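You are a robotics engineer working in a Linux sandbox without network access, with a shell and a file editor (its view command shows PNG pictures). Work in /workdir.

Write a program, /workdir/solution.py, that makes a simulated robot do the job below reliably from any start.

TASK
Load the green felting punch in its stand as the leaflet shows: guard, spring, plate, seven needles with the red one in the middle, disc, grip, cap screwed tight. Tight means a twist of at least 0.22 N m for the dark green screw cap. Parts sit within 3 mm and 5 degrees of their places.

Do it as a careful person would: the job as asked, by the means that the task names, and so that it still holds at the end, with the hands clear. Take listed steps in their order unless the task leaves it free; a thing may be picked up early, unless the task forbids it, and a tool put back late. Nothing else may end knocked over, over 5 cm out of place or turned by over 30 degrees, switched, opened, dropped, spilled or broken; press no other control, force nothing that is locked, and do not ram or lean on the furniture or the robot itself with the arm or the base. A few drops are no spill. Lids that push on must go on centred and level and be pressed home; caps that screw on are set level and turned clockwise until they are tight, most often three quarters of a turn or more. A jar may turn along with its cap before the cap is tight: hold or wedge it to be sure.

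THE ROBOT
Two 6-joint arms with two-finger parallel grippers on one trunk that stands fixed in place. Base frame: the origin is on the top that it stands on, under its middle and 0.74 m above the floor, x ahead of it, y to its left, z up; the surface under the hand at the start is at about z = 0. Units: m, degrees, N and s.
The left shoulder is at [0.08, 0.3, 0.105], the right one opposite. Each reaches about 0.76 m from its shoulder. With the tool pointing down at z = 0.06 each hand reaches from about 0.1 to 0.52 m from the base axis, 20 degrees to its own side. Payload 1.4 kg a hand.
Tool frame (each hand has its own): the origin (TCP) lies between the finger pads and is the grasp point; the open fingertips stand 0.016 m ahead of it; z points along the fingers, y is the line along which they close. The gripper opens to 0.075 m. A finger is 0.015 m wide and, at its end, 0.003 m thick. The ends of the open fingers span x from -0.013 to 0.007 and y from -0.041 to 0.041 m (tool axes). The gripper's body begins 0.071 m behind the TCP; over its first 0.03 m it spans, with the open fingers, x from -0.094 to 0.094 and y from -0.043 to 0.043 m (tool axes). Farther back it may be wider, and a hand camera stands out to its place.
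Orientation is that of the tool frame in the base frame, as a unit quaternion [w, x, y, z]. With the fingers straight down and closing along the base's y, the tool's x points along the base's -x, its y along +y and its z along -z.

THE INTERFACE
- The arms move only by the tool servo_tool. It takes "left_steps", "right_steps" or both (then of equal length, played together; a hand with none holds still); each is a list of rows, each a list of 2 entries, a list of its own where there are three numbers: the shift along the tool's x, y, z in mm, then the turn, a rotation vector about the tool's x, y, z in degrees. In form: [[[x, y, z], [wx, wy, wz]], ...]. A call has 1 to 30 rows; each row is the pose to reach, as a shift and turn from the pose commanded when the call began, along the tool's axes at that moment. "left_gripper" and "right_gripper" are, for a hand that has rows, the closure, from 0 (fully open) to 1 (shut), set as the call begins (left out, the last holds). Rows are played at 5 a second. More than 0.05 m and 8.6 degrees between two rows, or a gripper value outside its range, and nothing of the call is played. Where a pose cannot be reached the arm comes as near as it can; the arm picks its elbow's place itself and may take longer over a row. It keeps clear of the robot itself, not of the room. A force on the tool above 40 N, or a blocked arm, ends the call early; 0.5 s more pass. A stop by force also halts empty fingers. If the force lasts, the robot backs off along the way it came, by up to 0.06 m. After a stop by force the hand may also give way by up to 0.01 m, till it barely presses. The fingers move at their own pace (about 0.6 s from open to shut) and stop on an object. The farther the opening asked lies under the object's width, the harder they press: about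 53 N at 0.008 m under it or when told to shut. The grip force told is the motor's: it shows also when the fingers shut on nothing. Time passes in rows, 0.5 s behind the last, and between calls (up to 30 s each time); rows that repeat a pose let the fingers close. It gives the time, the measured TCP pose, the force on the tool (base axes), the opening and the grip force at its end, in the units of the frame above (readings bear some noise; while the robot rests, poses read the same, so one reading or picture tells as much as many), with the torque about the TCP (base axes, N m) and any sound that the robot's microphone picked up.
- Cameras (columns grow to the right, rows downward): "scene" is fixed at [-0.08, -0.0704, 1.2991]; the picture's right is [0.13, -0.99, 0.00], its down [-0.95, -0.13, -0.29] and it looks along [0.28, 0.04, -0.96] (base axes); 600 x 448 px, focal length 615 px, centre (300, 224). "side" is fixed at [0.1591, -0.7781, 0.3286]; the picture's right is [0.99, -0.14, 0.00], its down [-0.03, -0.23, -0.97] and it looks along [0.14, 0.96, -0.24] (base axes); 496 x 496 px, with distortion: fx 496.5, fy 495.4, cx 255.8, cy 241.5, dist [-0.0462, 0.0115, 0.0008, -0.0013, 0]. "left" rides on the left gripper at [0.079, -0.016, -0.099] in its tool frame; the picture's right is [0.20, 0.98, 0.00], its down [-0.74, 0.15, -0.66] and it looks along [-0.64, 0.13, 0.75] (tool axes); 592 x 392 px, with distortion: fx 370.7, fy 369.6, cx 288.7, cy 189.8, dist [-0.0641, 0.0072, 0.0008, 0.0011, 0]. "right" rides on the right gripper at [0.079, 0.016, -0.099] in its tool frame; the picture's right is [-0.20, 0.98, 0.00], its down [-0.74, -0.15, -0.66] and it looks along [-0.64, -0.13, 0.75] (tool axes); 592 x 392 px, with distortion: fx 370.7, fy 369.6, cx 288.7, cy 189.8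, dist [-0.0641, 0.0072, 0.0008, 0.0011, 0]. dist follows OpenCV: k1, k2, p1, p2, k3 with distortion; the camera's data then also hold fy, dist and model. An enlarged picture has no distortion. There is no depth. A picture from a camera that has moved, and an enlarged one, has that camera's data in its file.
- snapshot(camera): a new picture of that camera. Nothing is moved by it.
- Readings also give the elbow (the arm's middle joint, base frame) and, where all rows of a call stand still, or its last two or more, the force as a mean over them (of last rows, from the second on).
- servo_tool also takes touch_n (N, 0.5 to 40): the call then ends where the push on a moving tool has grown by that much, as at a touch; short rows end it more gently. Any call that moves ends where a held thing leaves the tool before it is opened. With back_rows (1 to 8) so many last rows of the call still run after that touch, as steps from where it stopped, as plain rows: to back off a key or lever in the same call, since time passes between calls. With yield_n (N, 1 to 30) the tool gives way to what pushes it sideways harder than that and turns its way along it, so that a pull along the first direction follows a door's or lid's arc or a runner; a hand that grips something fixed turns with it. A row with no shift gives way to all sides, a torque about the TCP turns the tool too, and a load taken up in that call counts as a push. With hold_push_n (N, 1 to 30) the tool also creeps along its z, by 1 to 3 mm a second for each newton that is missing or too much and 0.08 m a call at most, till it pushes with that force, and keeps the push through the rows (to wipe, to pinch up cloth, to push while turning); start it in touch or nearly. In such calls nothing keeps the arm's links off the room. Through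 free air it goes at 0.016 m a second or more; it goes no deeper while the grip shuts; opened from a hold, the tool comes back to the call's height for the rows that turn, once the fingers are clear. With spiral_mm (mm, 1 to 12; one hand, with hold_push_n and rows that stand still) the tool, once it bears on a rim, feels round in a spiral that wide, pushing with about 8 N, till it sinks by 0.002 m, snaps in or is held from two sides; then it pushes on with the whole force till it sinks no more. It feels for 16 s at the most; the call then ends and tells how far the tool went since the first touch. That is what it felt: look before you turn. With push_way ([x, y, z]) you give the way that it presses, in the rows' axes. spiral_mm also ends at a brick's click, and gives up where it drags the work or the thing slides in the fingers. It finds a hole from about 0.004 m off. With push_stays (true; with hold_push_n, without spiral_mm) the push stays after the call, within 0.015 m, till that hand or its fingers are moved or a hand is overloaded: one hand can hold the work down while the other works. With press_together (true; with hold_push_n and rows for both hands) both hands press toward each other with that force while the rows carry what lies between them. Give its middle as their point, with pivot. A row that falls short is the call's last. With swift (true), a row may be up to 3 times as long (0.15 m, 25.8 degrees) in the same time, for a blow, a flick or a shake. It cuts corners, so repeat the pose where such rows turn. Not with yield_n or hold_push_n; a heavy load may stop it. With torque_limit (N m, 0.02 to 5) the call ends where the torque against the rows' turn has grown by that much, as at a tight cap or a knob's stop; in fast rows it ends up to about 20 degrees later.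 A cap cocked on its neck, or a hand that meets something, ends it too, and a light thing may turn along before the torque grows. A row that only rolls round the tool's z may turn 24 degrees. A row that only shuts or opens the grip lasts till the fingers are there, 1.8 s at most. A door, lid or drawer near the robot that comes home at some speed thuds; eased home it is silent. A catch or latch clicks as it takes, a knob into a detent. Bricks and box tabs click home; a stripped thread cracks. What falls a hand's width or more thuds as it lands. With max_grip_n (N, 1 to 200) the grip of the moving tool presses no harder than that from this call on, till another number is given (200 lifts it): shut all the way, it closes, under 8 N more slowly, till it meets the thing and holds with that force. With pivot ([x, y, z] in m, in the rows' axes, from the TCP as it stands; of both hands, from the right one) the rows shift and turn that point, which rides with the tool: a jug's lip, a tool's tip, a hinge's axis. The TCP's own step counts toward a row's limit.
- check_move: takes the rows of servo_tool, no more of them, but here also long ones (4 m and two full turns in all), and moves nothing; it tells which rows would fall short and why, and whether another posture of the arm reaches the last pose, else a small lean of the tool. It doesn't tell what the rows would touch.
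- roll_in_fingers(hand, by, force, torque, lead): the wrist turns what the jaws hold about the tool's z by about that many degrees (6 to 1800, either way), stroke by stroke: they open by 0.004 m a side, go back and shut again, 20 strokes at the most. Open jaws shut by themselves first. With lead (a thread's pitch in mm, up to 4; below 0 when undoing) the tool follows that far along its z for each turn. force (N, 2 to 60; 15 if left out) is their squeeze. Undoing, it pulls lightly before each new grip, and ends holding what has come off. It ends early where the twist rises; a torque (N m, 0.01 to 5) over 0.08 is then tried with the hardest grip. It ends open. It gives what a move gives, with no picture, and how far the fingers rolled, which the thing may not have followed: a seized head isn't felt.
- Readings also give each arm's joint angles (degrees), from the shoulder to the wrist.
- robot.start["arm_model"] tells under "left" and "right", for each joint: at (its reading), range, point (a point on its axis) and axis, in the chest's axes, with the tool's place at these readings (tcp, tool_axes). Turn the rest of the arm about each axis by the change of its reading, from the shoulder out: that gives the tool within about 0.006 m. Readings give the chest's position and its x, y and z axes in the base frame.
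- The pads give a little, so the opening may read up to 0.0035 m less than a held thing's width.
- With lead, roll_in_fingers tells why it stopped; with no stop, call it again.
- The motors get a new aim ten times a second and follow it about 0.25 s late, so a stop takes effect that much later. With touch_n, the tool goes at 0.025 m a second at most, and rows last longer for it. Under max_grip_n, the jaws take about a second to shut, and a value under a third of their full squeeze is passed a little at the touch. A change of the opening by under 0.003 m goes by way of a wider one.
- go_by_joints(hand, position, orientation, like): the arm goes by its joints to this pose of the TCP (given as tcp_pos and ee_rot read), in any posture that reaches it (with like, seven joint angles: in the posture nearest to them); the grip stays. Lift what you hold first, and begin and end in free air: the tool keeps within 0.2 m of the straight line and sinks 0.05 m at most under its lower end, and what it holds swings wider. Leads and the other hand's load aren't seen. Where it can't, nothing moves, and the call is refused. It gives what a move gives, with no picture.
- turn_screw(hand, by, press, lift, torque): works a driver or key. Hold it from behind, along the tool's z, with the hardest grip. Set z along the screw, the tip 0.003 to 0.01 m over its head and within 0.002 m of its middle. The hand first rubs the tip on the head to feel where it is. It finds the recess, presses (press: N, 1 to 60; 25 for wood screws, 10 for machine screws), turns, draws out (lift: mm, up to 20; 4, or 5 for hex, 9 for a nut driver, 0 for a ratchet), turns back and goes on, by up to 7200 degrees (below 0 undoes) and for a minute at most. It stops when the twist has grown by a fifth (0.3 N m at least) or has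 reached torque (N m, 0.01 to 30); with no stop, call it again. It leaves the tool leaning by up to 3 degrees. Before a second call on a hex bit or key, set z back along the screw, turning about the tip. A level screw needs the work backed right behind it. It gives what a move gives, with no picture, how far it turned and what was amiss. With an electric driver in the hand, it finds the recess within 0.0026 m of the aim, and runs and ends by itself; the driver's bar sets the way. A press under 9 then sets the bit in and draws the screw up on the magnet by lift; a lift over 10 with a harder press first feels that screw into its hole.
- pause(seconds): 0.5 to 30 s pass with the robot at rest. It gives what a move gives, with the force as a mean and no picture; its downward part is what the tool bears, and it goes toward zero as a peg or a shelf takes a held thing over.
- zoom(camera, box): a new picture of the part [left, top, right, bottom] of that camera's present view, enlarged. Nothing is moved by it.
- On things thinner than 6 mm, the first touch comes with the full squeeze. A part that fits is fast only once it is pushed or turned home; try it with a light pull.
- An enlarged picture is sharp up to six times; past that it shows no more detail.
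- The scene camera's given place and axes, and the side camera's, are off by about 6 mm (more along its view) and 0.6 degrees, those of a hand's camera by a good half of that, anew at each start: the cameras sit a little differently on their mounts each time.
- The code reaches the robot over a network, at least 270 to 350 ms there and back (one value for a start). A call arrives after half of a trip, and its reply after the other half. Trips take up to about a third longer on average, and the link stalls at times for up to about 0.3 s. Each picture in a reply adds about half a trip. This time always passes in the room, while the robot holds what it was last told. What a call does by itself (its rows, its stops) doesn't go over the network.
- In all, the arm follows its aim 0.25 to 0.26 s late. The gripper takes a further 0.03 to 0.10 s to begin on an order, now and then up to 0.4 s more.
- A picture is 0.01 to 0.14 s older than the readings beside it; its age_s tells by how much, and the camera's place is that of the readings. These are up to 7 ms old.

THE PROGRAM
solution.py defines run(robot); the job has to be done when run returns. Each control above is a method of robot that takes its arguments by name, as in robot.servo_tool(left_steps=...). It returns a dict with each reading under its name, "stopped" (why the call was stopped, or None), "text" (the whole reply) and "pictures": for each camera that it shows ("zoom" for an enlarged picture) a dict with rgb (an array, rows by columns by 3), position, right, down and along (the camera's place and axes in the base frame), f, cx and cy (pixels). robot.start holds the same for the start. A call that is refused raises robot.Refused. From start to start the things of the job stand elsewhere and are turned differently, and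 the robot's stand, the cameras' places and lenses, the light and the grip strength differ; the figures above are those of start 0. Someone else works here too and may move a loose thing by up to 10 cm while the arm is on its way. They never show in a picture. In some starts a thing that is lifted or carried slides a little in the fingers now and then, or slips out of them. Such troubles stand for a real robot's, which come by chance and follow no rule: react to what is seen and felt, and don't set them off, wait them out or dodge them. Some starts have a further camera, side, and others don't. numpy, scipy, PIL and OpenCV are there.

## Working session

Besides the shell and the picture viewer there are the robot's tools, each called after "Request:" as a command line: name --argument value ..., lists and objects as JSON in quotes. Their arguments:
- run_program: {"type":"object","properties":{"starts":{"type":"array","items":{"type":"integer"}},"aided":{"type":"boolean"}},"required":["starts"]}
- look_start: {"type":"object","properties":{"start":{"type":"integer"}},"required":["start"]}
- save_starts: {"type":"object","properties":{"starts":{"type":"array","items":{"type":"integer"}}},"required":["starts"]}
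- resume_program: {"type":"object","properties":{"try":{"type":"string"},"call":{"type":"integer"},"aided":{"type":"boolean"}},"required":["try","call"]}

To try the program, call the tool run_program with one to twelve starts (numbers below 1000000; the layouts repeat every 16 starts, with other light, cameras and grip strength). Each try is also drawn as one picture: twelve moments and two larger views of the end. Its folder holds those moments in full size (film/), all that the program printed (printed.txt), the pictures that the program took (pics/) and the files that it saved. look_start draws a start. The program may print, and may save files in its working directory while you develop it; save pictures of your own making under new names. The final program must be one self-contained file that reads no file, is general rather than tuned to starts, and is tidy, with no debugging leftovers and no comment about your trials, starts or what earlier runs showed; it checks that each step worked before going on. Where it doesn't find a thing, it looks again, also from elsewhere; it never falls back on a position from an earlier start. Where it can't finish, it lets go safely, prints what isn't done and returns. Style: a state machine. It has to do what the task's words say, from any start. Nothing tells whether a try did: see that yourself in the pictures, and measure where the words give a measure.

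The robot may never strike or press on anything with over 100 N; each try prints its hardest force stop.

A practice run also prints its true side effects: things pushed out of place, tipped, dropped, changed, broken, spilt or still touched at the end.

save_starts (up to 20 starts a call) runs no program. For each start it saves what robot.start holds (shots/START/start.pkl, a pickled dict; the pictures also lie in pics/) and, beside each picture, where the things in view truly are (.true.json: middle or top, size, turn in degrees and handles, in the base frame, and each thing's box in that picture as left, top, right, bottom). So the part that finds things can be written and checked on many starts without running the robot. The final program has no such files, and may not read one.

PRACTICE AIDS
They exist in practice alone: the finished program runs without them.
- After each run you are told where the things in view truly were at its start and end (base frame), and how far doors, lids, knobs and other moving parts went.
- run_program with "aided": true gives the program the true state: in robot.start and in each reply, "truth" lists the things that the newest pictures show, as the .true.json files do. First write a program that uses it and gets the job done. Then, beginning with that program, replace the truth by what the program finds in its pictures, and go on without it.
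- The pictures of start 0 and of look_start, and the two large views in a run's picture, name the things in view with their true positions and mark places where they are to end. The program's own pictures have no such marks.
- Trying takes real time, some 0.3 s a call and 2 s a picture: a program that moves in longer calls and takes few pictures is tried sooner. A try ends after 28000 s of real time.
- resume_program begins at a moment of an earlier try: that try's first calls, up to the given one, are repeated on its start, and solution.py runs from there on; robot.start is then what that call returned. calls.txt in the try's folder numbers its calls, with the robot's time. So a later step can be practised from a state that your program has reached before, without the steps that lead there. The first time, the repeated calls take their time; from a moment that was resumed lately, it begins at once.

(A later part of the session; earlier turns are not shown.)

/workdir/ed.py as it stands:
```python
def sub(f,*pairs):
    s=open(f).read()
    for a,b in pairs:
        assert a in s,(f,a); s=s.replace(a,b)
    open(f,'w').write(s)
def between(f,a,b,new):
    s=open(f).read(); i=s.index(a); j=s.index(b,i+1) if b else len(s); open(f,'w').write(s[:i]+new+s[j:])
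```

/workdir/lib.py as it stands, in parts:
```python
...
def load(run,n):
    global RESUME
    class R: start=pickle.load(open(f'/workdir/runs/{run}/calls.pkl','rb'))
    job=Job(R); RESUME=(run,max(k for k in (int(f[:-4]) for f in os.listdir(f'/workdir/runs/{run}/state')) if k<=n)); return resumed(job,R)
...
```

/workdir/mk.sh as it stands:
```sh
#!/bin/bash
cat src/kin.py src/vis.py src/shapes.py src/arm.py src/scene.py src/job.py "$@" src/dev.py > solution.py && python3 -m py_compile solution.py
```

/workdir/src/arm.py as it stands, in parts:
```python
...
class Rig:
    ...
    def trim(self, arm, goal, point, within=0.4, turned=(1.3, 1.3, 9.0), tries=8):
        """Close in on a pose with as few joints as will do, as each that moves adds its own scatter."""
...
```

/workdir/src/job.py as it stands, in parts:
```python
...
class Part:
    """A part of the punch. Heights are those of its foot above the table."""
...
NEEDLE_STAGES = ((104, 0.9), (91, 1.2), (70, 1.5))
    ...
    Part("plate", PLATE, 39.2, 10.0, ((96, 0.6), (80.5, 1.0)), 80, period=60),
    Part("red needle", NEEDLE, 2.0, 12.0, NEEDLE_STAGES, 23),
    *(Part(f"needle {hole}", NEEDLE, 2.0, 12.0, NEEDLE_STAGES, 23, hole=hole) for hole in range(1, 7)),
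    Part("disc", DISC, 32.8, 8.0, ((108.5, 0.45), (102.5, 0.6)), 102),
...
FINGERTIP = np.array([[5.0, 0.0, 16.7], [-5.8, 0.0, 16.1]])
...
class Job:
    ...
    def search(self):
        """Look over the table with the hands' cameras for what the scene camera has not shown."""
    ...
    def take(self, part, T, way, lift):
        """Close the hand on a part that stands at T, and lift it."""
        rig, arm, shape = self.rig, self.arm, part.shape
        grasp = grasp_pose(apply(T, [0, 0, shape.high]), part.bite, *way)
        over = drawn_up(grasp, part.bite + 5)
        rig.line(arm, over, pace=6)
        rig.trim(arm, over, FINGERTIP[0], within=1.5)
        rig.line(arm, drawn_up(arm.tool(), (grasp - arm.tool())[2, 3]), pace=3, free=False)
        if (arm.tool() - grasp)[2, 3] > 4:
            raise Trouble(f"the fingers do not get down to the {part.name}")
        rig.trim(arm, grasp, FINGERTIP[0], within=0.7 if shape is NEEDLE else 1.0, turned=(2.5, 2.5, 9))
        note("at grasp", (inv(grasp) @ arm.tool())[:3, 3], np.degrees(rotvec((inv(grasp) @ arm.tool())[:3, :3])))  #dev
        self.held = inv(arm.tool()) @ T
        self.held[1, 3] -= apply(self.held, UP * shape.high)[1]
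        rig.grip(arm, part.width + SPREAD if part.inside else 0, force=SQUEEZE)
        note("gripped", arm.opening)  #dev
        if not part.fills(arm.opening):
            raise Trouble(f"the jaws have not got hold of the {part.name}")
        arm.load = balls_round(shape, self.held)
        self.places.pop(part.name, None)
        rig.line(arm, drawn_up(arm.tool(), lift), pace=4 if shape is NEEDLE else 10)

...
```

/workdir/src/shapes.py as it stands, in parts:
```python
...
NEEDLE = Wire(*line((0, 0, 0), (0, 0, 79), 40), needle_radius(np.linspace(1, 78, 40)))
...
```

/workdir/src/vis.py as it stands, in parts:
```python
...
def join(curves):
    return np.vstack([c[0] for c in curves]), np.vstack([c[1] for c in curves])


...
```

```bash
cd /workdir && cat src/arm.py
```

```text
class Arm:
    """One arm: its readings, the command that its motors hold, and what is known of its errors."""

    PLAY = np.array([0.13, 0.02, 0.02, 0.02, 0.10, 0.12])
    LAG = np.array([[0.33, 0.95, 1.05, 0.8, 0.6, 0.56], [0.33, 0.72, 0.65, 0.7, 0.6, 0.56]])
    KICK = np.array([[0.45, 1.3, 1.1, 1.1, 0.7, 0.7], [0.45, 1.0, 0.8, 1.0, 0.7, 0.7]])
    ERROR_SPREAD = np.array([2.5, 2.5, 2.5, 2.5, 2.5, 4.0, 18.0, 18.0, 6.0, 0.3])

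    def __init__(self, side, start):
        self.side = side
        self.kin = Kinematics(start["arm_model"][side], np.round(start["chest position"], 3))
        self.q = np.array(start[f"{side}_joint angles"])[Kinematics.JOINTS]
        self.slack = np.zeros(6)
        self.read(start)
        self.command = self.q.copy()
        self.lag, self.kick = self.LAG.copy(), self.KICK.copy()
        self.errors = np.zeros(len(self.ERROR_SPREAD))
        self.sightings = []
        self.told_mount = inv(self.kin.forward(self.q)) @ camera_pose(start["pictures"][side])
        self.mount = self.told_mount
        self.load = np.zeros((0, 4))
        outward = np.sign(self.kin.base[1])
        self.palm = np.vstack([CAMERA * [1, -outward, 1, 1], PALM])
        self.rest = self.kin.inverse(pose(hand_axes(outward * 35, 30), [270, outward * 445, 250]))

    def read(self, reply):
        """Take in what the motors tell; the links follow them with some play."""
        w, x, y, z = reply[f"{self.side}_ee_rot"]
        axes = Rotation.from_quat([x, y, z, w]).as_matrix()
        q = self.kin.inverse(pose(axes, np.array(reply[f"{self.side}_tcp_pos"]) * 1000))
        self.q, self.slack = q, np.clip(self.slack - (q - self.q), -self.PLAY, self.PLAY)
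        self.opening = reply[f"{self.side}_gripper_width"] * 1000
        self.force = np.array(reply[f"{self.side}_wrist_force"])
        self.moment = np.array(reply[f"{self.side}_moment"])

    def offsets(self, q, errors=None):
        """True minus told joint angles: fixed offsets, and a shoulder that sags as it leans out."""
        errors = self.errors if errors is None else errors
        return errors[:6] + np.array([0, errors[9] * q[1] / 30, 0, 0, 0, 0])

    def tool(self, q=None, errors=None):
        """The true tool pose for told joint angles."""
        q = self.q + self.slack if q is None else q
        errors = self.errors if errors is None else errors
        return shifted(self.kin.forward(q + self.offsets(q, errors)), errors[6:9])

    def solve(self, T):
        """The told joint angles for a true tool pose."""
        q = self.kin.inverse(shifted(T, -self.errors[6:9]))
        return q - self.offsets(q - self.offsets(q))

    def jacobian(self, point):
        """Motion of a point (mm) and turn of the tool (degrees) per degree of each joint."""
        J = self.kin.jacobian(self.q + self.offsets(self.q), point - self.errors[6:9])
        return np.vstack([np.radians(J[:3]), J[3:]])

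    def strain(self, q):
        """How much each joint's friction grows with the load on it."""
        return np.array([1, max(1 + 0.018 * q[1], 0.35), 1, 1, 1, 1])

    def lead(self, path):
        """Commands that run ahead of a path as far as friction holds each joint back, and the joints' last ways."""
        way, mark, commands = np.zeros(6), self.q + self.slack, []
        for q in path:
            turned = np.abs(q - mark) > 0.03
            way, mark = np.where(turned, np.sign(q - mark), way), np.where(turned, q, mark)
            lead = np.where(way > 0, self.lag[1], self.lag[0]) * self.strain(q) + self.PLAY
            commands.append(q + np.where(way == 0, -self.slack, way * lead))
        return commands, way

    def rows(self, commands):
        steps = [inv(self.kin.forward(self.command)) @ self.kin.forward(q) for q in commands]
        return [[T[:3, 3].tolist(), np.degrees(rotvec(T[:3, :3])).tolist()] for T in steps]

    def learn(self, seen, known, height, doubt=0.0, spin=1e3):
        """Refine the arm's errors: the hand's camera has seen a thing whose pose is known within doubt mm."""
        tool = self.tool()
        seen, known = seen @ upright(UP * height), known @ upright(UP * height)
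        ray = unit(seen[:3, 3] - (tool @ self.mount)[:3, 3])
        spread = 0.2 * np.eye(3) + 0.8 * np.outer(ray, ray) + doubt**2 * np.diag([1, 1, 0])
        weights = np.linalg.inv(np.linalg.cholesky(spread)), 1 / np.radians([0.8, 0.8, spin])
        self.sightings.append((self.q + self.slack, inv(tool) @ seen, known, *weights))
        self.errors = least_squares(self.misfit, self.errors, x_scale=self.ERROR_SPREAD, max_nfev=8).x

    def misfit(self, errors):
        terms = [errors / self.ERROR_SPREAD]
        for q, in_hand, known, shift_weight, turn_weight in self.sightings:
            T = self.tool(q, errors) @ in_hand
            miss = np.r_[shift_weight @ (T - known)[:3, 3], turn_weight * rotvec(T[:3, :3] @ known[:3, :3].T)]
            terms.append(miss / (1 + miss**2 / 9) ** 0.25)
        return np.concatenate(terms)

    def hand(self, T, opening=None):
        """Balls (x, y, z, radius) that fill the hand and its load."""
        fingers = FINGER + [0, (self.opening if opening is None else opening) / 2, 0, 0]
        balls = np.vstack([self.palm, fingers, fingers * [1, -1, 1, 1], self.load])
        return np.c_[apply(T, balls[:, :3]), balls[:, 3]]

    def limbs(self, q, errors):
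        """Balls that fill the arm from its foot to its wrist."""
        links = self.kin.links(q + self.offsets(q, errors))
        return np.array([[*apply(links[k], self.kin.points[k] + at) + errors[6:9], radius] for k, at, radius in LIMBS])


FINGER = np.array([(3, 1.5, 14, 2.5), (-4, 1.5, 14, 2.5), (2, 2.5, 4, 4), (-7, 2.5, 4, 4), (-17, 2.5, -2, 4),
                   (1, 4, -10, 5), (-12, 4, -12, 5), (-26, 4, -14, 5), (-2, 8, -30, 8), (-20, 8, -30, 8),
                   (-38, 7, -32, 8), (-5, 10, -55, 11), (-30, 10, -55, 11), (-55, 9, -55, 11)])
CAMERA = np.array([(75, 17, -104, 20), (77, 19, -124, 20)])
PALM = np.array([(45, 0, -113, 17), (10, 0, -117, 13), (-44, 0, -120, 32), (-44, 0, -165, 32),
                 *((x, y, -82, 18) for x in (-10, -44, -78) for y in (-28, 0, 28)), (-82, 0, -105, 18)])
LIMBS = [(0, (0, 0, -40), 39), (0, (10, 0, 15), 44), *((1, (0, 0, z), 40) for z in (0, 50, 100, 150, 200)),
         (2, (0, 0, 0), 55), *((2, (x, 0, 60), 38) for x in (20, 70, 120, 170)), (3, (0, 0, 0), 48),
         (4, (0, 0, 60), 42)]
UPPER_LIMBS = 8


class Block:
    """An obstacle: an upright prism whose plan is a rectangle (half sides) grown by a radius."""

    def __init__(self, T, half, radius, height):
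        self.back, self.half, self.radius, self.height = inv(T), np.array(half), radius, height

    def clearance(self, balls):
        p = apply(self.back, balls[:, :3])
        outside = np.abs(p[:, :2]) - self.half
        beside = np.linalg.norm(np.maximum(outside, 0), axis=1) + np.minimum(outside.max(1), 0) - self.radius
        above = p[:, 2] - self.height
        distance = np.hypot(np.maximum(beside, 0), np.maximum(above, 0)) + np.minimum(np.maximum(beside, above), 0)
        return (distance - balls[:, 3]).min()


def gap(balls, others):
    return (cdist(balls[:, :3], others[:, :3]) - balls[:, 3:] - others[:, 3]).min()


class Trouble(Exception):
    """A step did not go as planned."""


class Rig:
    """Moves the arms against their joints' friction, round obstacles, and takes pictures."""

    SUBSETS = [list(c) for n in range(1, 7) for c in itertools.combinations(range(6), n)]
    SCATTER = 0.08
    KICK_GAIN = 0.35

    def __init__(self, robot):
        self.robot = robot
        self.lenses = robot.start["pictures"]
        self.arms = [Arm(side, robot.start) for side in ("left", "right")]

    def other(self, arm):
        return self.arms[arm is self.arms[0]]

    def play(self, arm, commands, **options):
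        """Play joint commands, one a row. Returns why the call was stopped, if it was."""
        rows = []
        for before, q in zip([arm.command, *commands], commands):
            distance, angle = apart(arm.kin.forward(before), arm.kin.forward(q))
            rows += list(np.linspace(before, q, int(max(distance / 45, angle / 8)) + 2)[1:])
        for first in range(0, len(rows), 30):
            part = rows[first:first + 30]
            reply = self.robot.servo_tool(**{f"{arm.side}_steps": arm.rows(part)}, **options)
            arm.command = part[-1]
            for each in self.arms:
                each.read(reply)
            if reply["stopped"] or "out of reach" in reply["text"]:
                note("STOP", [l for l in reply["text"].split("\n") if not l.startswith(("left_", "right_", "chest", "time", "left j", "right j"))])  #dev
                arm.command = arm.q
                self.take_hold(arm)
                return reply["stopped"] or "out of reach"
        return None

    def take_hold(self, arm):
        """Set the command to the reading: rows count from it, and it is lost after a stop and drifts with use."""
        q, told = arm.q, arm.kin.forward(arm.q)
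        x, y, z, w = Rotation.from_matrix(told[:3, :3]).as_quat()
        with contextlib.suppress(self.robot.Refused):
            arm.read(self.robot.go_by_joints(hand=arm.side, position=(told[:3, 3] / 1000).tolist(),
                                             orientation=[w, x, y, z]))
            arm.command = q

    def follow(self, arm, path, wait=1, free=True, **options):
        """Lead the joints along a path, and learn from a free move how far they trail."""
        before, (commands, way) = arm.q, arm.lead(path)
        stopped = self.play(arm, commands + commands[-1:] * wait, **options)
        record("follow", side=arm.side, before=before, path=path, way=way, command=arm.command, q=arm.q, slack=arm.slack, free=free, stopped=stopped, wait=wait)  #dev
        if stopped and free:
            raise Trouble(f"the {arm.side} arm was stopped: {stopped}")
        cell = (way > 0).astype(int), np.arange(6)
        behind = np.clip(way * (arm.command - arm.q) / arm.strain(arm.q), 0.4 * arm.LAG[cell], 1.7 * arm.LAG[cell])
        arm.lag[cell] += 0.25 * (behind - arm.lag[cell]) * (way * (arm.q - before) > 0.6) * free
        return stopped

    def line(self, arm, goal, pace=12.0, **options):
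        """Move the tool straight to a pose, by pace mm a row at most."""
        start = arm.tool()
        distance, angle = apart(start, goal)
        count = int(max(distance / pace, angle / 5)) + 1
        step = np.r_[(goal - start)[:3, 3], rotvec(goal[:3, :3] @ start[:3, :3].T)]
        shares = np.r_[0.3, np.arange(1, count), count - 0.3, count] / count if count > 1 else [1.0]
        path = [arm.solve(moved(start, step * share, start[:3, 3])) for share in shares]
        if min(arm.kin.margin(q) for q in path) < 1:
            raise Trouble(f"a pose is beyond the {arm.side} arm's reach")
        return self.follow(arm, path, **options)

    def nudge(self, arm, step):
        """Turn joints by small angles; a steady push would stick and then jump, so the least get a short kick."""
        before, way = arm.q, np.sign(step)
        cell = (way > 0).astype(int), np.arange(6)
        travel = way * (step + arm.slack + way * arm.PLAY)
        kicked = (way != 0) & (travel < 0.7)
        push = before + way * (travel + arm.lag[cell] * arm.strain(before))
        kick = before + way * (travel / self.KICK_GAIN + arm.kick[cell] * arm.strain(before))
        if stopped := self.play(arm, [np.where(kicked, kick, push), np.where(kicked, before, push)]):
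            raise Trouble(f"the {arm.side} arm was stopped: {stopped}")
        gone = way * (arm.q - before)
        record("pulse", side=arm.side, amp=kick - before, kicked=kicked, travel=travel, gone=gone, d=arm.q - before)  #dev
        change = np.where(gone < 0.03, 0.25, np.clip(0.3 * (travel - gone) / self.KICK_GAIN, -0.3, 0.3))
        arm.kick[cell] = np.clip(arm.kick[cell] + change * kicked, 0.3 * arm.KICK[cell], 1.8 * arm.KICK[cell])

    def trim(self, arm, goal, point, within=0.4, turned=(1.3, 1.3, 9.0), tries=8):
        """Close in on a pose with as few joints as will do, as each that moves adds its own scatter."""
        for left in range(tries, 0, -1):
            now = arm.tool()
            turn = np.degrees(rotvec(goal[:3, :3] @ now[:3, :3].T))
            askew = np.linalg.norm(turn / turned) > 1 and left > 3
            weights = np.r_[1, 1, 0.2, (2.0 if askew else 0.45) / np.array(turned)]
            miss = np.r_[apply(goal, point) - apply(now, point), turn] * weights
            if np.linalg.norm(miss[:2]) < within and np.abs(miss[2:]).max() < max(within / 2, 0.45):
                break
            J, options = arm.jacobian(apply(now, point)) * weights[:, None], []
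            for joints in self.SUBSETS:
                A = J[:, joints]
                angles = np.linalg.solve(A.T @ A + 0.002 * np.diag((A**2).sum(0)), A.T @ miss)
                scatter = np.hypot(self.SCATTER, 0.15 * np.minimum(np.abs(angles), 1))
                options.append((((A @ angles - miss) ** 2).sum() + ((A * scatter) ** 2).sum(), angles @ np.eye(6)[joints]))
            step = min(options, key=lambda option: option[0])[1]
            note("   trim", miss / weights, step)  #dev
            self.nudge(arm, step)

    def room(self, arm, q, blocks, opening=None, other=None):
        """Free space round an arm in a posture, less the wider berth that the robot gives itself."""
        moving = np.vstack([arm.hand(arm.tool(q), opening), arm.limbs(q, arm.errors)[3:]])
        own = gap(arm.hand(arm.kin.forward(q), opening), arm.limbs(q, 0 * arm.errors)[:UPPER_LIMBS])
        other = self.bulk(self.other(arm)) if other is None else other
        return min(own - 8, gap(moving, other) - 15, 10 * (arm.kin.margin(q) - 2.5),
                   *(block.clearance(moving) for block in blocks))

    def bulk(self, arm, q=None):
        q = arm.q if q is None else q
        return np.vstack([arm.hand(arm.tool(q)), arm.limbs(q, arm.errors)])

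    def legs(self, arm, stations):
        """Rows that ease from posture to posture."""
        path = []
        for a, b in zip(stations, stations[1:]):
            poses = [arm.kin.forward(q) for q in np.linspace(a, b, 5)]
            distance, angle = np.sum([apart(A, B) for A, B in zip(poses, poses[1:])], 0)
            count = int(max(distance / 36, angle / 6.5)) + 1
            path += [a + (b - a) * share for share in np.r_[np.arange(count) + 0.5, count] / count if distance > 0.5]
        return path

    def allowed(self, arm, path):
        """Whether the robot finds every posture of a path in reach and clear of itself."""
        picked = arm.lead(path)[0][::-(len(path) // 30 + 1)][::-1]
        try:
            return "short" not in self.robot.check_move(**{f"{arm.side}_steps": arm.rows(picked)})["text"]
        except self.robot.Refused:
            return False

    def route(self, arm, goal, blocks):
        """A clear path to a posture: straight in joint space, or with the shoulder drawn back on the way."""
        start, other = arm.q + arm.slack, self.bulk(self.other(arm))
        ends = [(arm.tool(q)[:3, 3], self.room(arm, q, blocks, other=other)) for q in (start, goal)]

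        def clear(q):
            point = arm.tool(q)[:3, 3]
            wanted = min(15, *(room - 2 + 0.1 * np.linalg.norm(point - end) for end, room in ends))
            return self.room(arm, q, blocks, other=other) >= wanted

        def detours(q):
            tucked = np.r_[q[0], arm.rest[1:]]
            lifted = [q - [0, lift, 0, 0, 0, 0] for lift in (8, 18, 30)]
            over = arm.solve(raised(arm.tool(q), 70))
            return [[], [over], *([p] for p in lifted), [tucked], [over, tucked], [lifted[1], tucked]]

        plans = [[start, *out, *back[::-1], goal] for out in detours(start) for back in detours(goal)]
        refusals = 0
        for plan in sorted(plans, key=lambda plan: np.abs(np.diff(plan, axis=0)).max(1).sum() + 3 * len(plan)):
            path = self.legs(arm, plan)
            between = [(a + b) / 2 for a, b in zip(path, path[1:])]
            if refusals < 5 and all(map(clear, path + between)):
                if not path or self.allowed(arm, path):
                    return path
                refusals += 1
        return None

    def try_travel(self, arm, goal, blocks, alone=False):
        """Go to a posture if there is a way; the other arm makes room if it has to, unless this one is to move alone."""
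        path, other = self.route(arm, goal, blocks), self.other(arm)
        if path is None and not alone and (aside := self.route(other, other.rest, blocks)):
            self.follow(other, aside)
            path = self.route(arm, goal, blocks)
        if path:
            self.follow(arm, path, wait=2)
            self.take_hold(arm)
        return path is not None

    def travel(self, arm, goal, blocks):
        if not self.try_travel(arm, goal, blocks):
            raise Trouble(f"the {arm.side} arm has no clear way")

    def grip(self, arm, opening, force=200.0):
        """Set the jaws to an opening (mm), squeezing no harder than a force."""
        closure = float(np.clip(1 - opening / 75, 0, 1))
        self.play(arm, [arm.q] * 2, **{f"{arm.side}_gripper": closure}, max_grip_n=force)

    def zoom(self, camera, T, point, radius):
        """An enlarged picture that shows a ball round a point, for a camera that stands at T."""
        lens = self.lenses[camera]
        size = np.array(lens["rgb"].shape[1::-1])
        p = apply(inv(T), point)
        half = size / 2 * np.clip(2 * lens["f"] * radius / p[2] / size.min(), 1 / 6, 1)
        middle = np.clip([lens["cx"], lens["cy"]] + lens["f"] * p[:2] / p[2], half, size - half)
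        box = [int(round(edge)) for edge in (*(middle - half), *(middle + half))]
        return View(self.robot.zoom(camera=camera, box=box)["pictures"]["zoom"])

    def look(self, arm, point, radius):
        """A hand camera's view of a point, placed where the camera truly is."""
        view = self.zoom(arm.side, arm.tool() @ arm.mount, point, radius)
        view.T = arm.tool() @ arm.mount
        return view

    def vantage(self, arm, targets, cost, blocks, other, berth=18.0, extent=30.0):
        """The posture of least cost(bearing, elevation, distance) whose camera has a free view of some points."""
        options, target = [], np.mean(targets, 0)
        for toward, elevation, swerve, lean in itertools.product(
                range(-150, 151, 10), range(12, 75, 8), (-30, -15, 0, 15, 30), range(-8, 61, 8)):
            ray = np.r_[np.cos(np.radians([toward, toward - 90])) * np.cos(np.radians(elevation)),
                        -np.sin(np.radians(elevation))]
            axes = hand_axes(toward + swerve, lean)
            x, y, z = ray @ axes @ arm.mount[:3, :3]
            if abs(x) < 0.5 * z and abs(y) < 0.3 * z:
                options += [(cost(toward, elevation, distance) + 0.5 * abs(x), ray, axes, distance)
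                            for distance in (150, 180, 215, 250, 290, 340)]
        best = 6.0, None
        for _, ray, axes, distance in sorted(options, key=lambda option: option[0]):
            q = arm.solve(pose(axes, target - ray * distance - axes @ arm.mount[:3, 3]))
            if arm.kin.margin(q) > 5 and all(self.sees(arm, q, point, extent, other) for point in targets):
                room = self.room(arm, q, blocks, other=other)
                if room > berth:
                    return q
                best = (room + 2, q) if room > best[0] else best
        if best[1] is None:
            raise Trouble(f"the {arm.side} camera has no place to look from")
        note("tight vantage", *best)  #dev
        return best[1]

    def sees(self, arm, q, target, extent, other):
        """Whether a target is well within a hand camera's picture, hidden neither by its fingers nor by the other arm."""
        T = arm.tool(q)
        x, y, z = apply(inv(T @ arm.mount), target)
        sight = np.linspace([*(T @ arm.mount)[:3, 3], 0], [*target, extent], 24)[5:]
        far = other[np.linalg.norm(other[:, :3] - target, axis=1) > 70]
        return abs(x) < 0.6 * z and abs(y) < 0.35 * z and gap(sight, np.vstack([arm.hand(T)[4:], far])) > 0
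```

```bash
cd /workdir && cat > an_slide.py <<'EOF'
import re,glob,sys,numpy as np
for run in sys.argv[1:]:
  for f in sorted(glob.glob(f'runs/{run}_*/notes.txt')):
    out=[]
    for l in open(f):
        m=re.search(r'\[(\d+)\] measure (.*?) foot .* change \[(.*?)\]',l)
        if m:
            c=np.array(m.group(3).split(),float)
            if abs(c[2])>1.8: out.append(f"{m.group(2)}@{m.group(1)}:{c[2]:.1f}")
    print(f.split('/')[1],' '.join(out))
EOF
python3 an_slide.py 015 016 017; python3 - <<'EOF'
import json,glob
for s in range(16):
    f=glob.glob(f'/workdir/shots/{s}/pics/*scene.true.json')[0]
    t=json.load(open(f))
    t=t if isinstance(t,list) else t.get('things',t)
    print(s,[(x['name'][:12],[round(c*1000) for c in x['centre'][:2]],x.get('yaw')) for x in t if 'rack' in x['name'] or 'barrel' in x['name']])
EOF
```

```text
015_start32 
015_start33 guard@106:10.3
015_start34 guard@102:7.2
015_start35 guard@113:6.0
016_start42 
017_start44 
017_start45 needle 1@249:3.2 needle 6@436:-4.0 cap@566:-2.6
017_start46 
017_start47 needle 2@285:-5.0
017_start48 needle 2@302:-2.2
017_start49 spring@131:-2.0
017_start50 
017_start52 spring@132:6.8
017_start56 spring@132:-2.1
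017_start57 
017_start58 
017_start59 
0 [('beech needle', [318, 116], -94.0), ('green punch ', [265, -80], -90.0)]
1 [('beech needle', [385, 236], -79.0)]
2 [('beech needle', [336, 116], -81.0), ('green punch ', [265, -80], -90.0)]
3 [('beech needle', [333, 130], -92.0), ('green punch ', [265, -80], -90.0)]
4 [('green punch ', [265, -130], -90.0)]
5 [('beech needle', [352, 84], -86.0), ('green punch ', [265, -80], -90.0)]
6 [('beech needle', [257, 192], -94.0)]
7 [('beech needle', [368, 133], -110.0), ('green punch ', [265, -80], -90.0)]
8 [('beech needle', [369, 151], -111.0), ('green punch ', [265, -80], -90.0)]
9 [('beech needle', [280, 165], -90.0), ('green punch ', [215, -30], -90.0)]
10 [('green punch ', [215, -130], -90.0)]
11 [('beech needle', [343, 118], -77.0), ('green punch ', [265, -80], -90.0)]
12 [('beech needle', [327, 147], -91.0), ('green punch ', [265, -80], -90.0)]
13 [('beech needle', [331, 101], -89.0)]
14 [('beech needle', [329, 120], -97.0), ('green punch ', [265, -80], -90.0)]
15 [('beech needle', [362, 88], -73.0), ('green punch ', [265, -80], -90.0)]
```

```bash
cd /workdir && cat exp/draws5.py; cat src/shapes.py | sed -n 55,102p
```

```text
import os
STARTS=[32,33,34,35,37,38,40,44,45,50]
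_S=int(os.getcwd().split('start')[-1]); PINCH=[0,1.5][_S%2]
def _rk():
    tr=DEV['last'].get('truth') or []; r=[t for t in tr if 'rack' in t['name']]
    return np.r_[np.array(r[0]['centre'])*1000,r[0]['yaw'],r[0]['tilt']] if r else np.zeros(5)
def _nd(p):
    tr=[t for t in DEV['last'].get('truth') or [] if 'topped' in t['name']]
    t=min(tr,key=lambda t:np.linalg.norm(np.array(t['centre'][:2])*1000-p[:2])); return t['yaw'],t['tilt'],int(t['foot_top_z'][0]*1000)
def _choose(self):
    if not self.fitted: self.fitted.update(guard=np.eye(4),spring=np.eye(4),plate=upright(UP*80))
    if self.part.shape is not NEEDLE or self.needles=={}: return None
    return "read_rack" if self.needles is None else "draw"
def _draw(self):
    part, rack = self.part, self.places["rack"]; rig=self.rig
    slot=list(self.needles)[0]; top = apply(rack, SLOTS[slot] + UP * NEEDLE.high); hole=np.r_[SLOTS[slot][:2],46]
    del self.needles[slot]; self.fitted[part.name]=np.eye(4)
    way = self.approach(part, top, NEEDLE_LIFT, self.blocks("rack"), bearing(rack[:2, 0])); arm = self.arm
    view, rack = self.standing_rack(arm, hole, 55, range(7))
    T, (support,) = find_needle([view], rack @ upright(SLOTS[slot]), 40, 75, span=3, swing=5); r0=_rk(); top=apply(T,UP*79); log=[]
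    p=r0[:3]+apply(upright([0,0,0],r0[3]+90),SLOTS[slot])
    name,bite,fwd,force,wide=[('base',12,0,25,12),('bite7',7,0,25,12),('slow',12,0,4,12),('deep',12,3.5,25,12),('bite20',20,0,25,12),('nolimit',12,0,200,12),('slow7deep',7,2,4,12)][(slot+STARTS.index(_S))%7]
    f=np.r_[np.cos(np.radians(way[0])),np.sin(np.radians(way[0])),0]
    over=drawn_up(grasp_pose(top+f*fwd,bite,*way),bite+5); rig.line(arm,over,pace=6); rig.trim(arm,over,FINGERTIP[0],within=1.5); rig.line(arm,grasp_pose(top+f*fwd,bite,*way),pace=4,free=False)
    def goal(roll):
        d=_rk()-r0; now=apply(upright(rack[:3,3]+d[:3]*[1,1,0],bearing(rack[:2,0])+d[3]),apply(inv(rack),top))
        return moved(grasp_pose(now+f*fwd,bite,*way),np.r_[0,0,0,f*np.radians(roll)],now-UP*bite/2)
    for k in range(12):
        if k%6==0: rig.trim(arm,goal([-1.8,1.8][k//6]),FINGERTIP[0],within=.8,turned=(1,1,9),tries=5); log.append(round(float(np.degrees(arm.tool()[2,1])),1))
        rig.grip(arm,0,force=force); record('cycle',nd=_nd(p),rk=_rk(),w=arm.opening,F=DEV['last'][arm.side+'_grasp_force'],name=name)
        rig.grip(arm,wide)
    rig.trim(arm,goal(0),FINGERTIP[0],within=.8,turned=(1,1,9),tries=5); show('open',[rig.look(arm,top-UP*38,25)]); rig.grip(arm,0,force=force)
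    r1=_rk(); T0=arm.tool(); rig.line(arm,shifted(T0,UP*10),pace=4); r2=_rk(); n2=_nd(p); jam=r2[2]-r1[2]>1.5
    note('DRAW',name,slot,'JAM' if jam else 'free',r1-r0,n2,arm.opening,log)
    rig.grip(arm,14); rig.line(arm,drawn_up(arm.tool(),30))
    self.places['rack']=upright(self.places['rack'][:3,3]+(_rk()-r0)[:3]*[1,1,0],bearing(self.places['rack'][:2,0])+(_rk()-r0)[3])
    return 'choose'
Job.choose=_choose; Job.draw=_draw; Job.recover=lambda s:None

NEEDLE = Wire(*line((0, 0, 0), (0, 0, 79), 40), needle_radius(np.linspace(1, 78, 40)))


def trace_needle(view, T, heights, span, swing):
    """The plane through the camera that holds the needle seen near T, and how clearly it shows.

    Its stretch between the heights is sought span mm aside at the upper end, turned by up to swing degrees.
    """
    step = 0.1
    axis = apply(T, np.outer(heights, UP))
    side = unit(np.cross(T[:3, 2], axis[-1] - view.eye))
    slopes = np.outer(np.tan(np.radians(np.arange(-swing, swing + 0.1, 0.2))), heights[-1] - heights)
    half = int((span + slopes.max() + 2) / step)
    pixels = view.project(axis[:, None] + side * step * np.arange(-half, half + 1)[:, None])
    strip = view.sample(pixels)
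    slope = np.sqrt((np.gradient(strip, step, axis=1) ** 2).mean(2)) * view.shows(pixels)
    edge = slope / (slope + 25)
    ridge = np.array([np.sqrt(np.roll(row, k) * np.roll(row, -k))
                      for row, k in zip(edge, np.round(needle_radius(heights) / step).astype(int))])
    trials = slopes[:, None] + np.arange(-span, span + step / 2, step)[:, None]
    cells = np.arange(len(heights)), half + np.round(trials / step).astype(int)
    painted = np.clip(warmth(strip), 0, 0.6) * (heights > PAINT)[:, None]
    best = np.unravel_index((ridge + painted)[cells].sum(2).argmax(), trials.shape[:2])
    ends = (axis + side * trials[best][:, None])[[0, -1]] - view.eye
    return unit(np.cross(*ends)), float(ridge[cells][best].mean())


def needle_colours(view, T, heights):
    """The colours along the side of a needle that faces the camera."""
    near = unit(apply(inv(T), view.eye) * [1, 1, 0])
    return view.sample(view.project(apply(T, np.outer(heights, UP) + near)))


def find_needle(views, T, low, high, span=5.0, swing=12.0):
    """The pose of a needle near T whose stretch from low to high is in sight, and its support in each view."""
    planes, support = zip(*(trace_needle(view, T, np.arange(low, high), span, swing) for view in views))
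    planes, ends = np.array(planes), apply(T, [[0, 0, 0], [0, 0, high]])
    for end in ends:
        aside = [plane @ (view.eye - end) for plane, view in zip(planes, views)]
        end += T[:3, :2] @ np.linalg.lstsq(planes @ T[:3, :2], aside, rcond=0.1)[0]
    T = pose(rot(np.cross(T[:3, 2], unit(ends[1] - ends[0]))) @ T[:3, :3], ends[0])
    heights = np.arange(PAINT - 22, high + 2, 0.25)
    paint = np.mean([np.clip(warmth(needle_colours(view, T, heights)), 0, 0.6) for view in views], 0)
    rise = np.correlate(paint, np.r_[-np.ones(12), 0, np.ones(12)] / 12, "valid")
    if rise.max() < 0.08:
        return T, [0.0] * len(views)
    return T @ upright(UP * (heights[12 + rise.argmax()] - PAINT)), list(support)
```

```bash
cd /workdir && python3 - <<'EOF'
from ed import *
sub('src/job.py',
 ('Part("red needle", NEEDLE, 2.0, 12.0,','Part("red needle", NEEDLE, 2.0, 9.0,'),
 ('NEEDLE, 2.0, 12.0, NEEDLE_STAGES, 23, hole=hole)','NEEDLE, 2.0, 9.0, NEEDLE_STAGES, 23, hole=hole)'),
 ('''        rig.trim(arm, grasp, FINGERTIP[0], within=0.7 if shape is NEEDLE else 1.0, turned=(2.5, 2.5, 9))
''','''        within, askew = (0.6, 1.0) if shape is NEEDLE else (1.0, 2.5)
        rig.trim(arm, grasp, FINGERTIP[0], within, turned=(askew, askew, 9))
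'''))
EOF
./mk.sh && timeout 300 python3 fake.py 0 | tail -3
```

```text
Not done: tightening the cap
0 780 1129 14 guard 1.58 L(-40,20,0) spring 0.14 L(-70,20,0) plate 1.26 L(0,20,0) red n1.38 L(-40,25,0) n1 2.27 L(-40,25,0) n2 2.07 L(-40,25,0) n3 1.65 L(-30,25,0) n4 1.23 L(-30,25,0) n5 1.23 L(-30,25,0) n6 1.09 L(-20,25,0) disc 1.49 R(40,20,0) grip 2.39 R(70,25,0) cap 0.04 R(10,20,0) []
```

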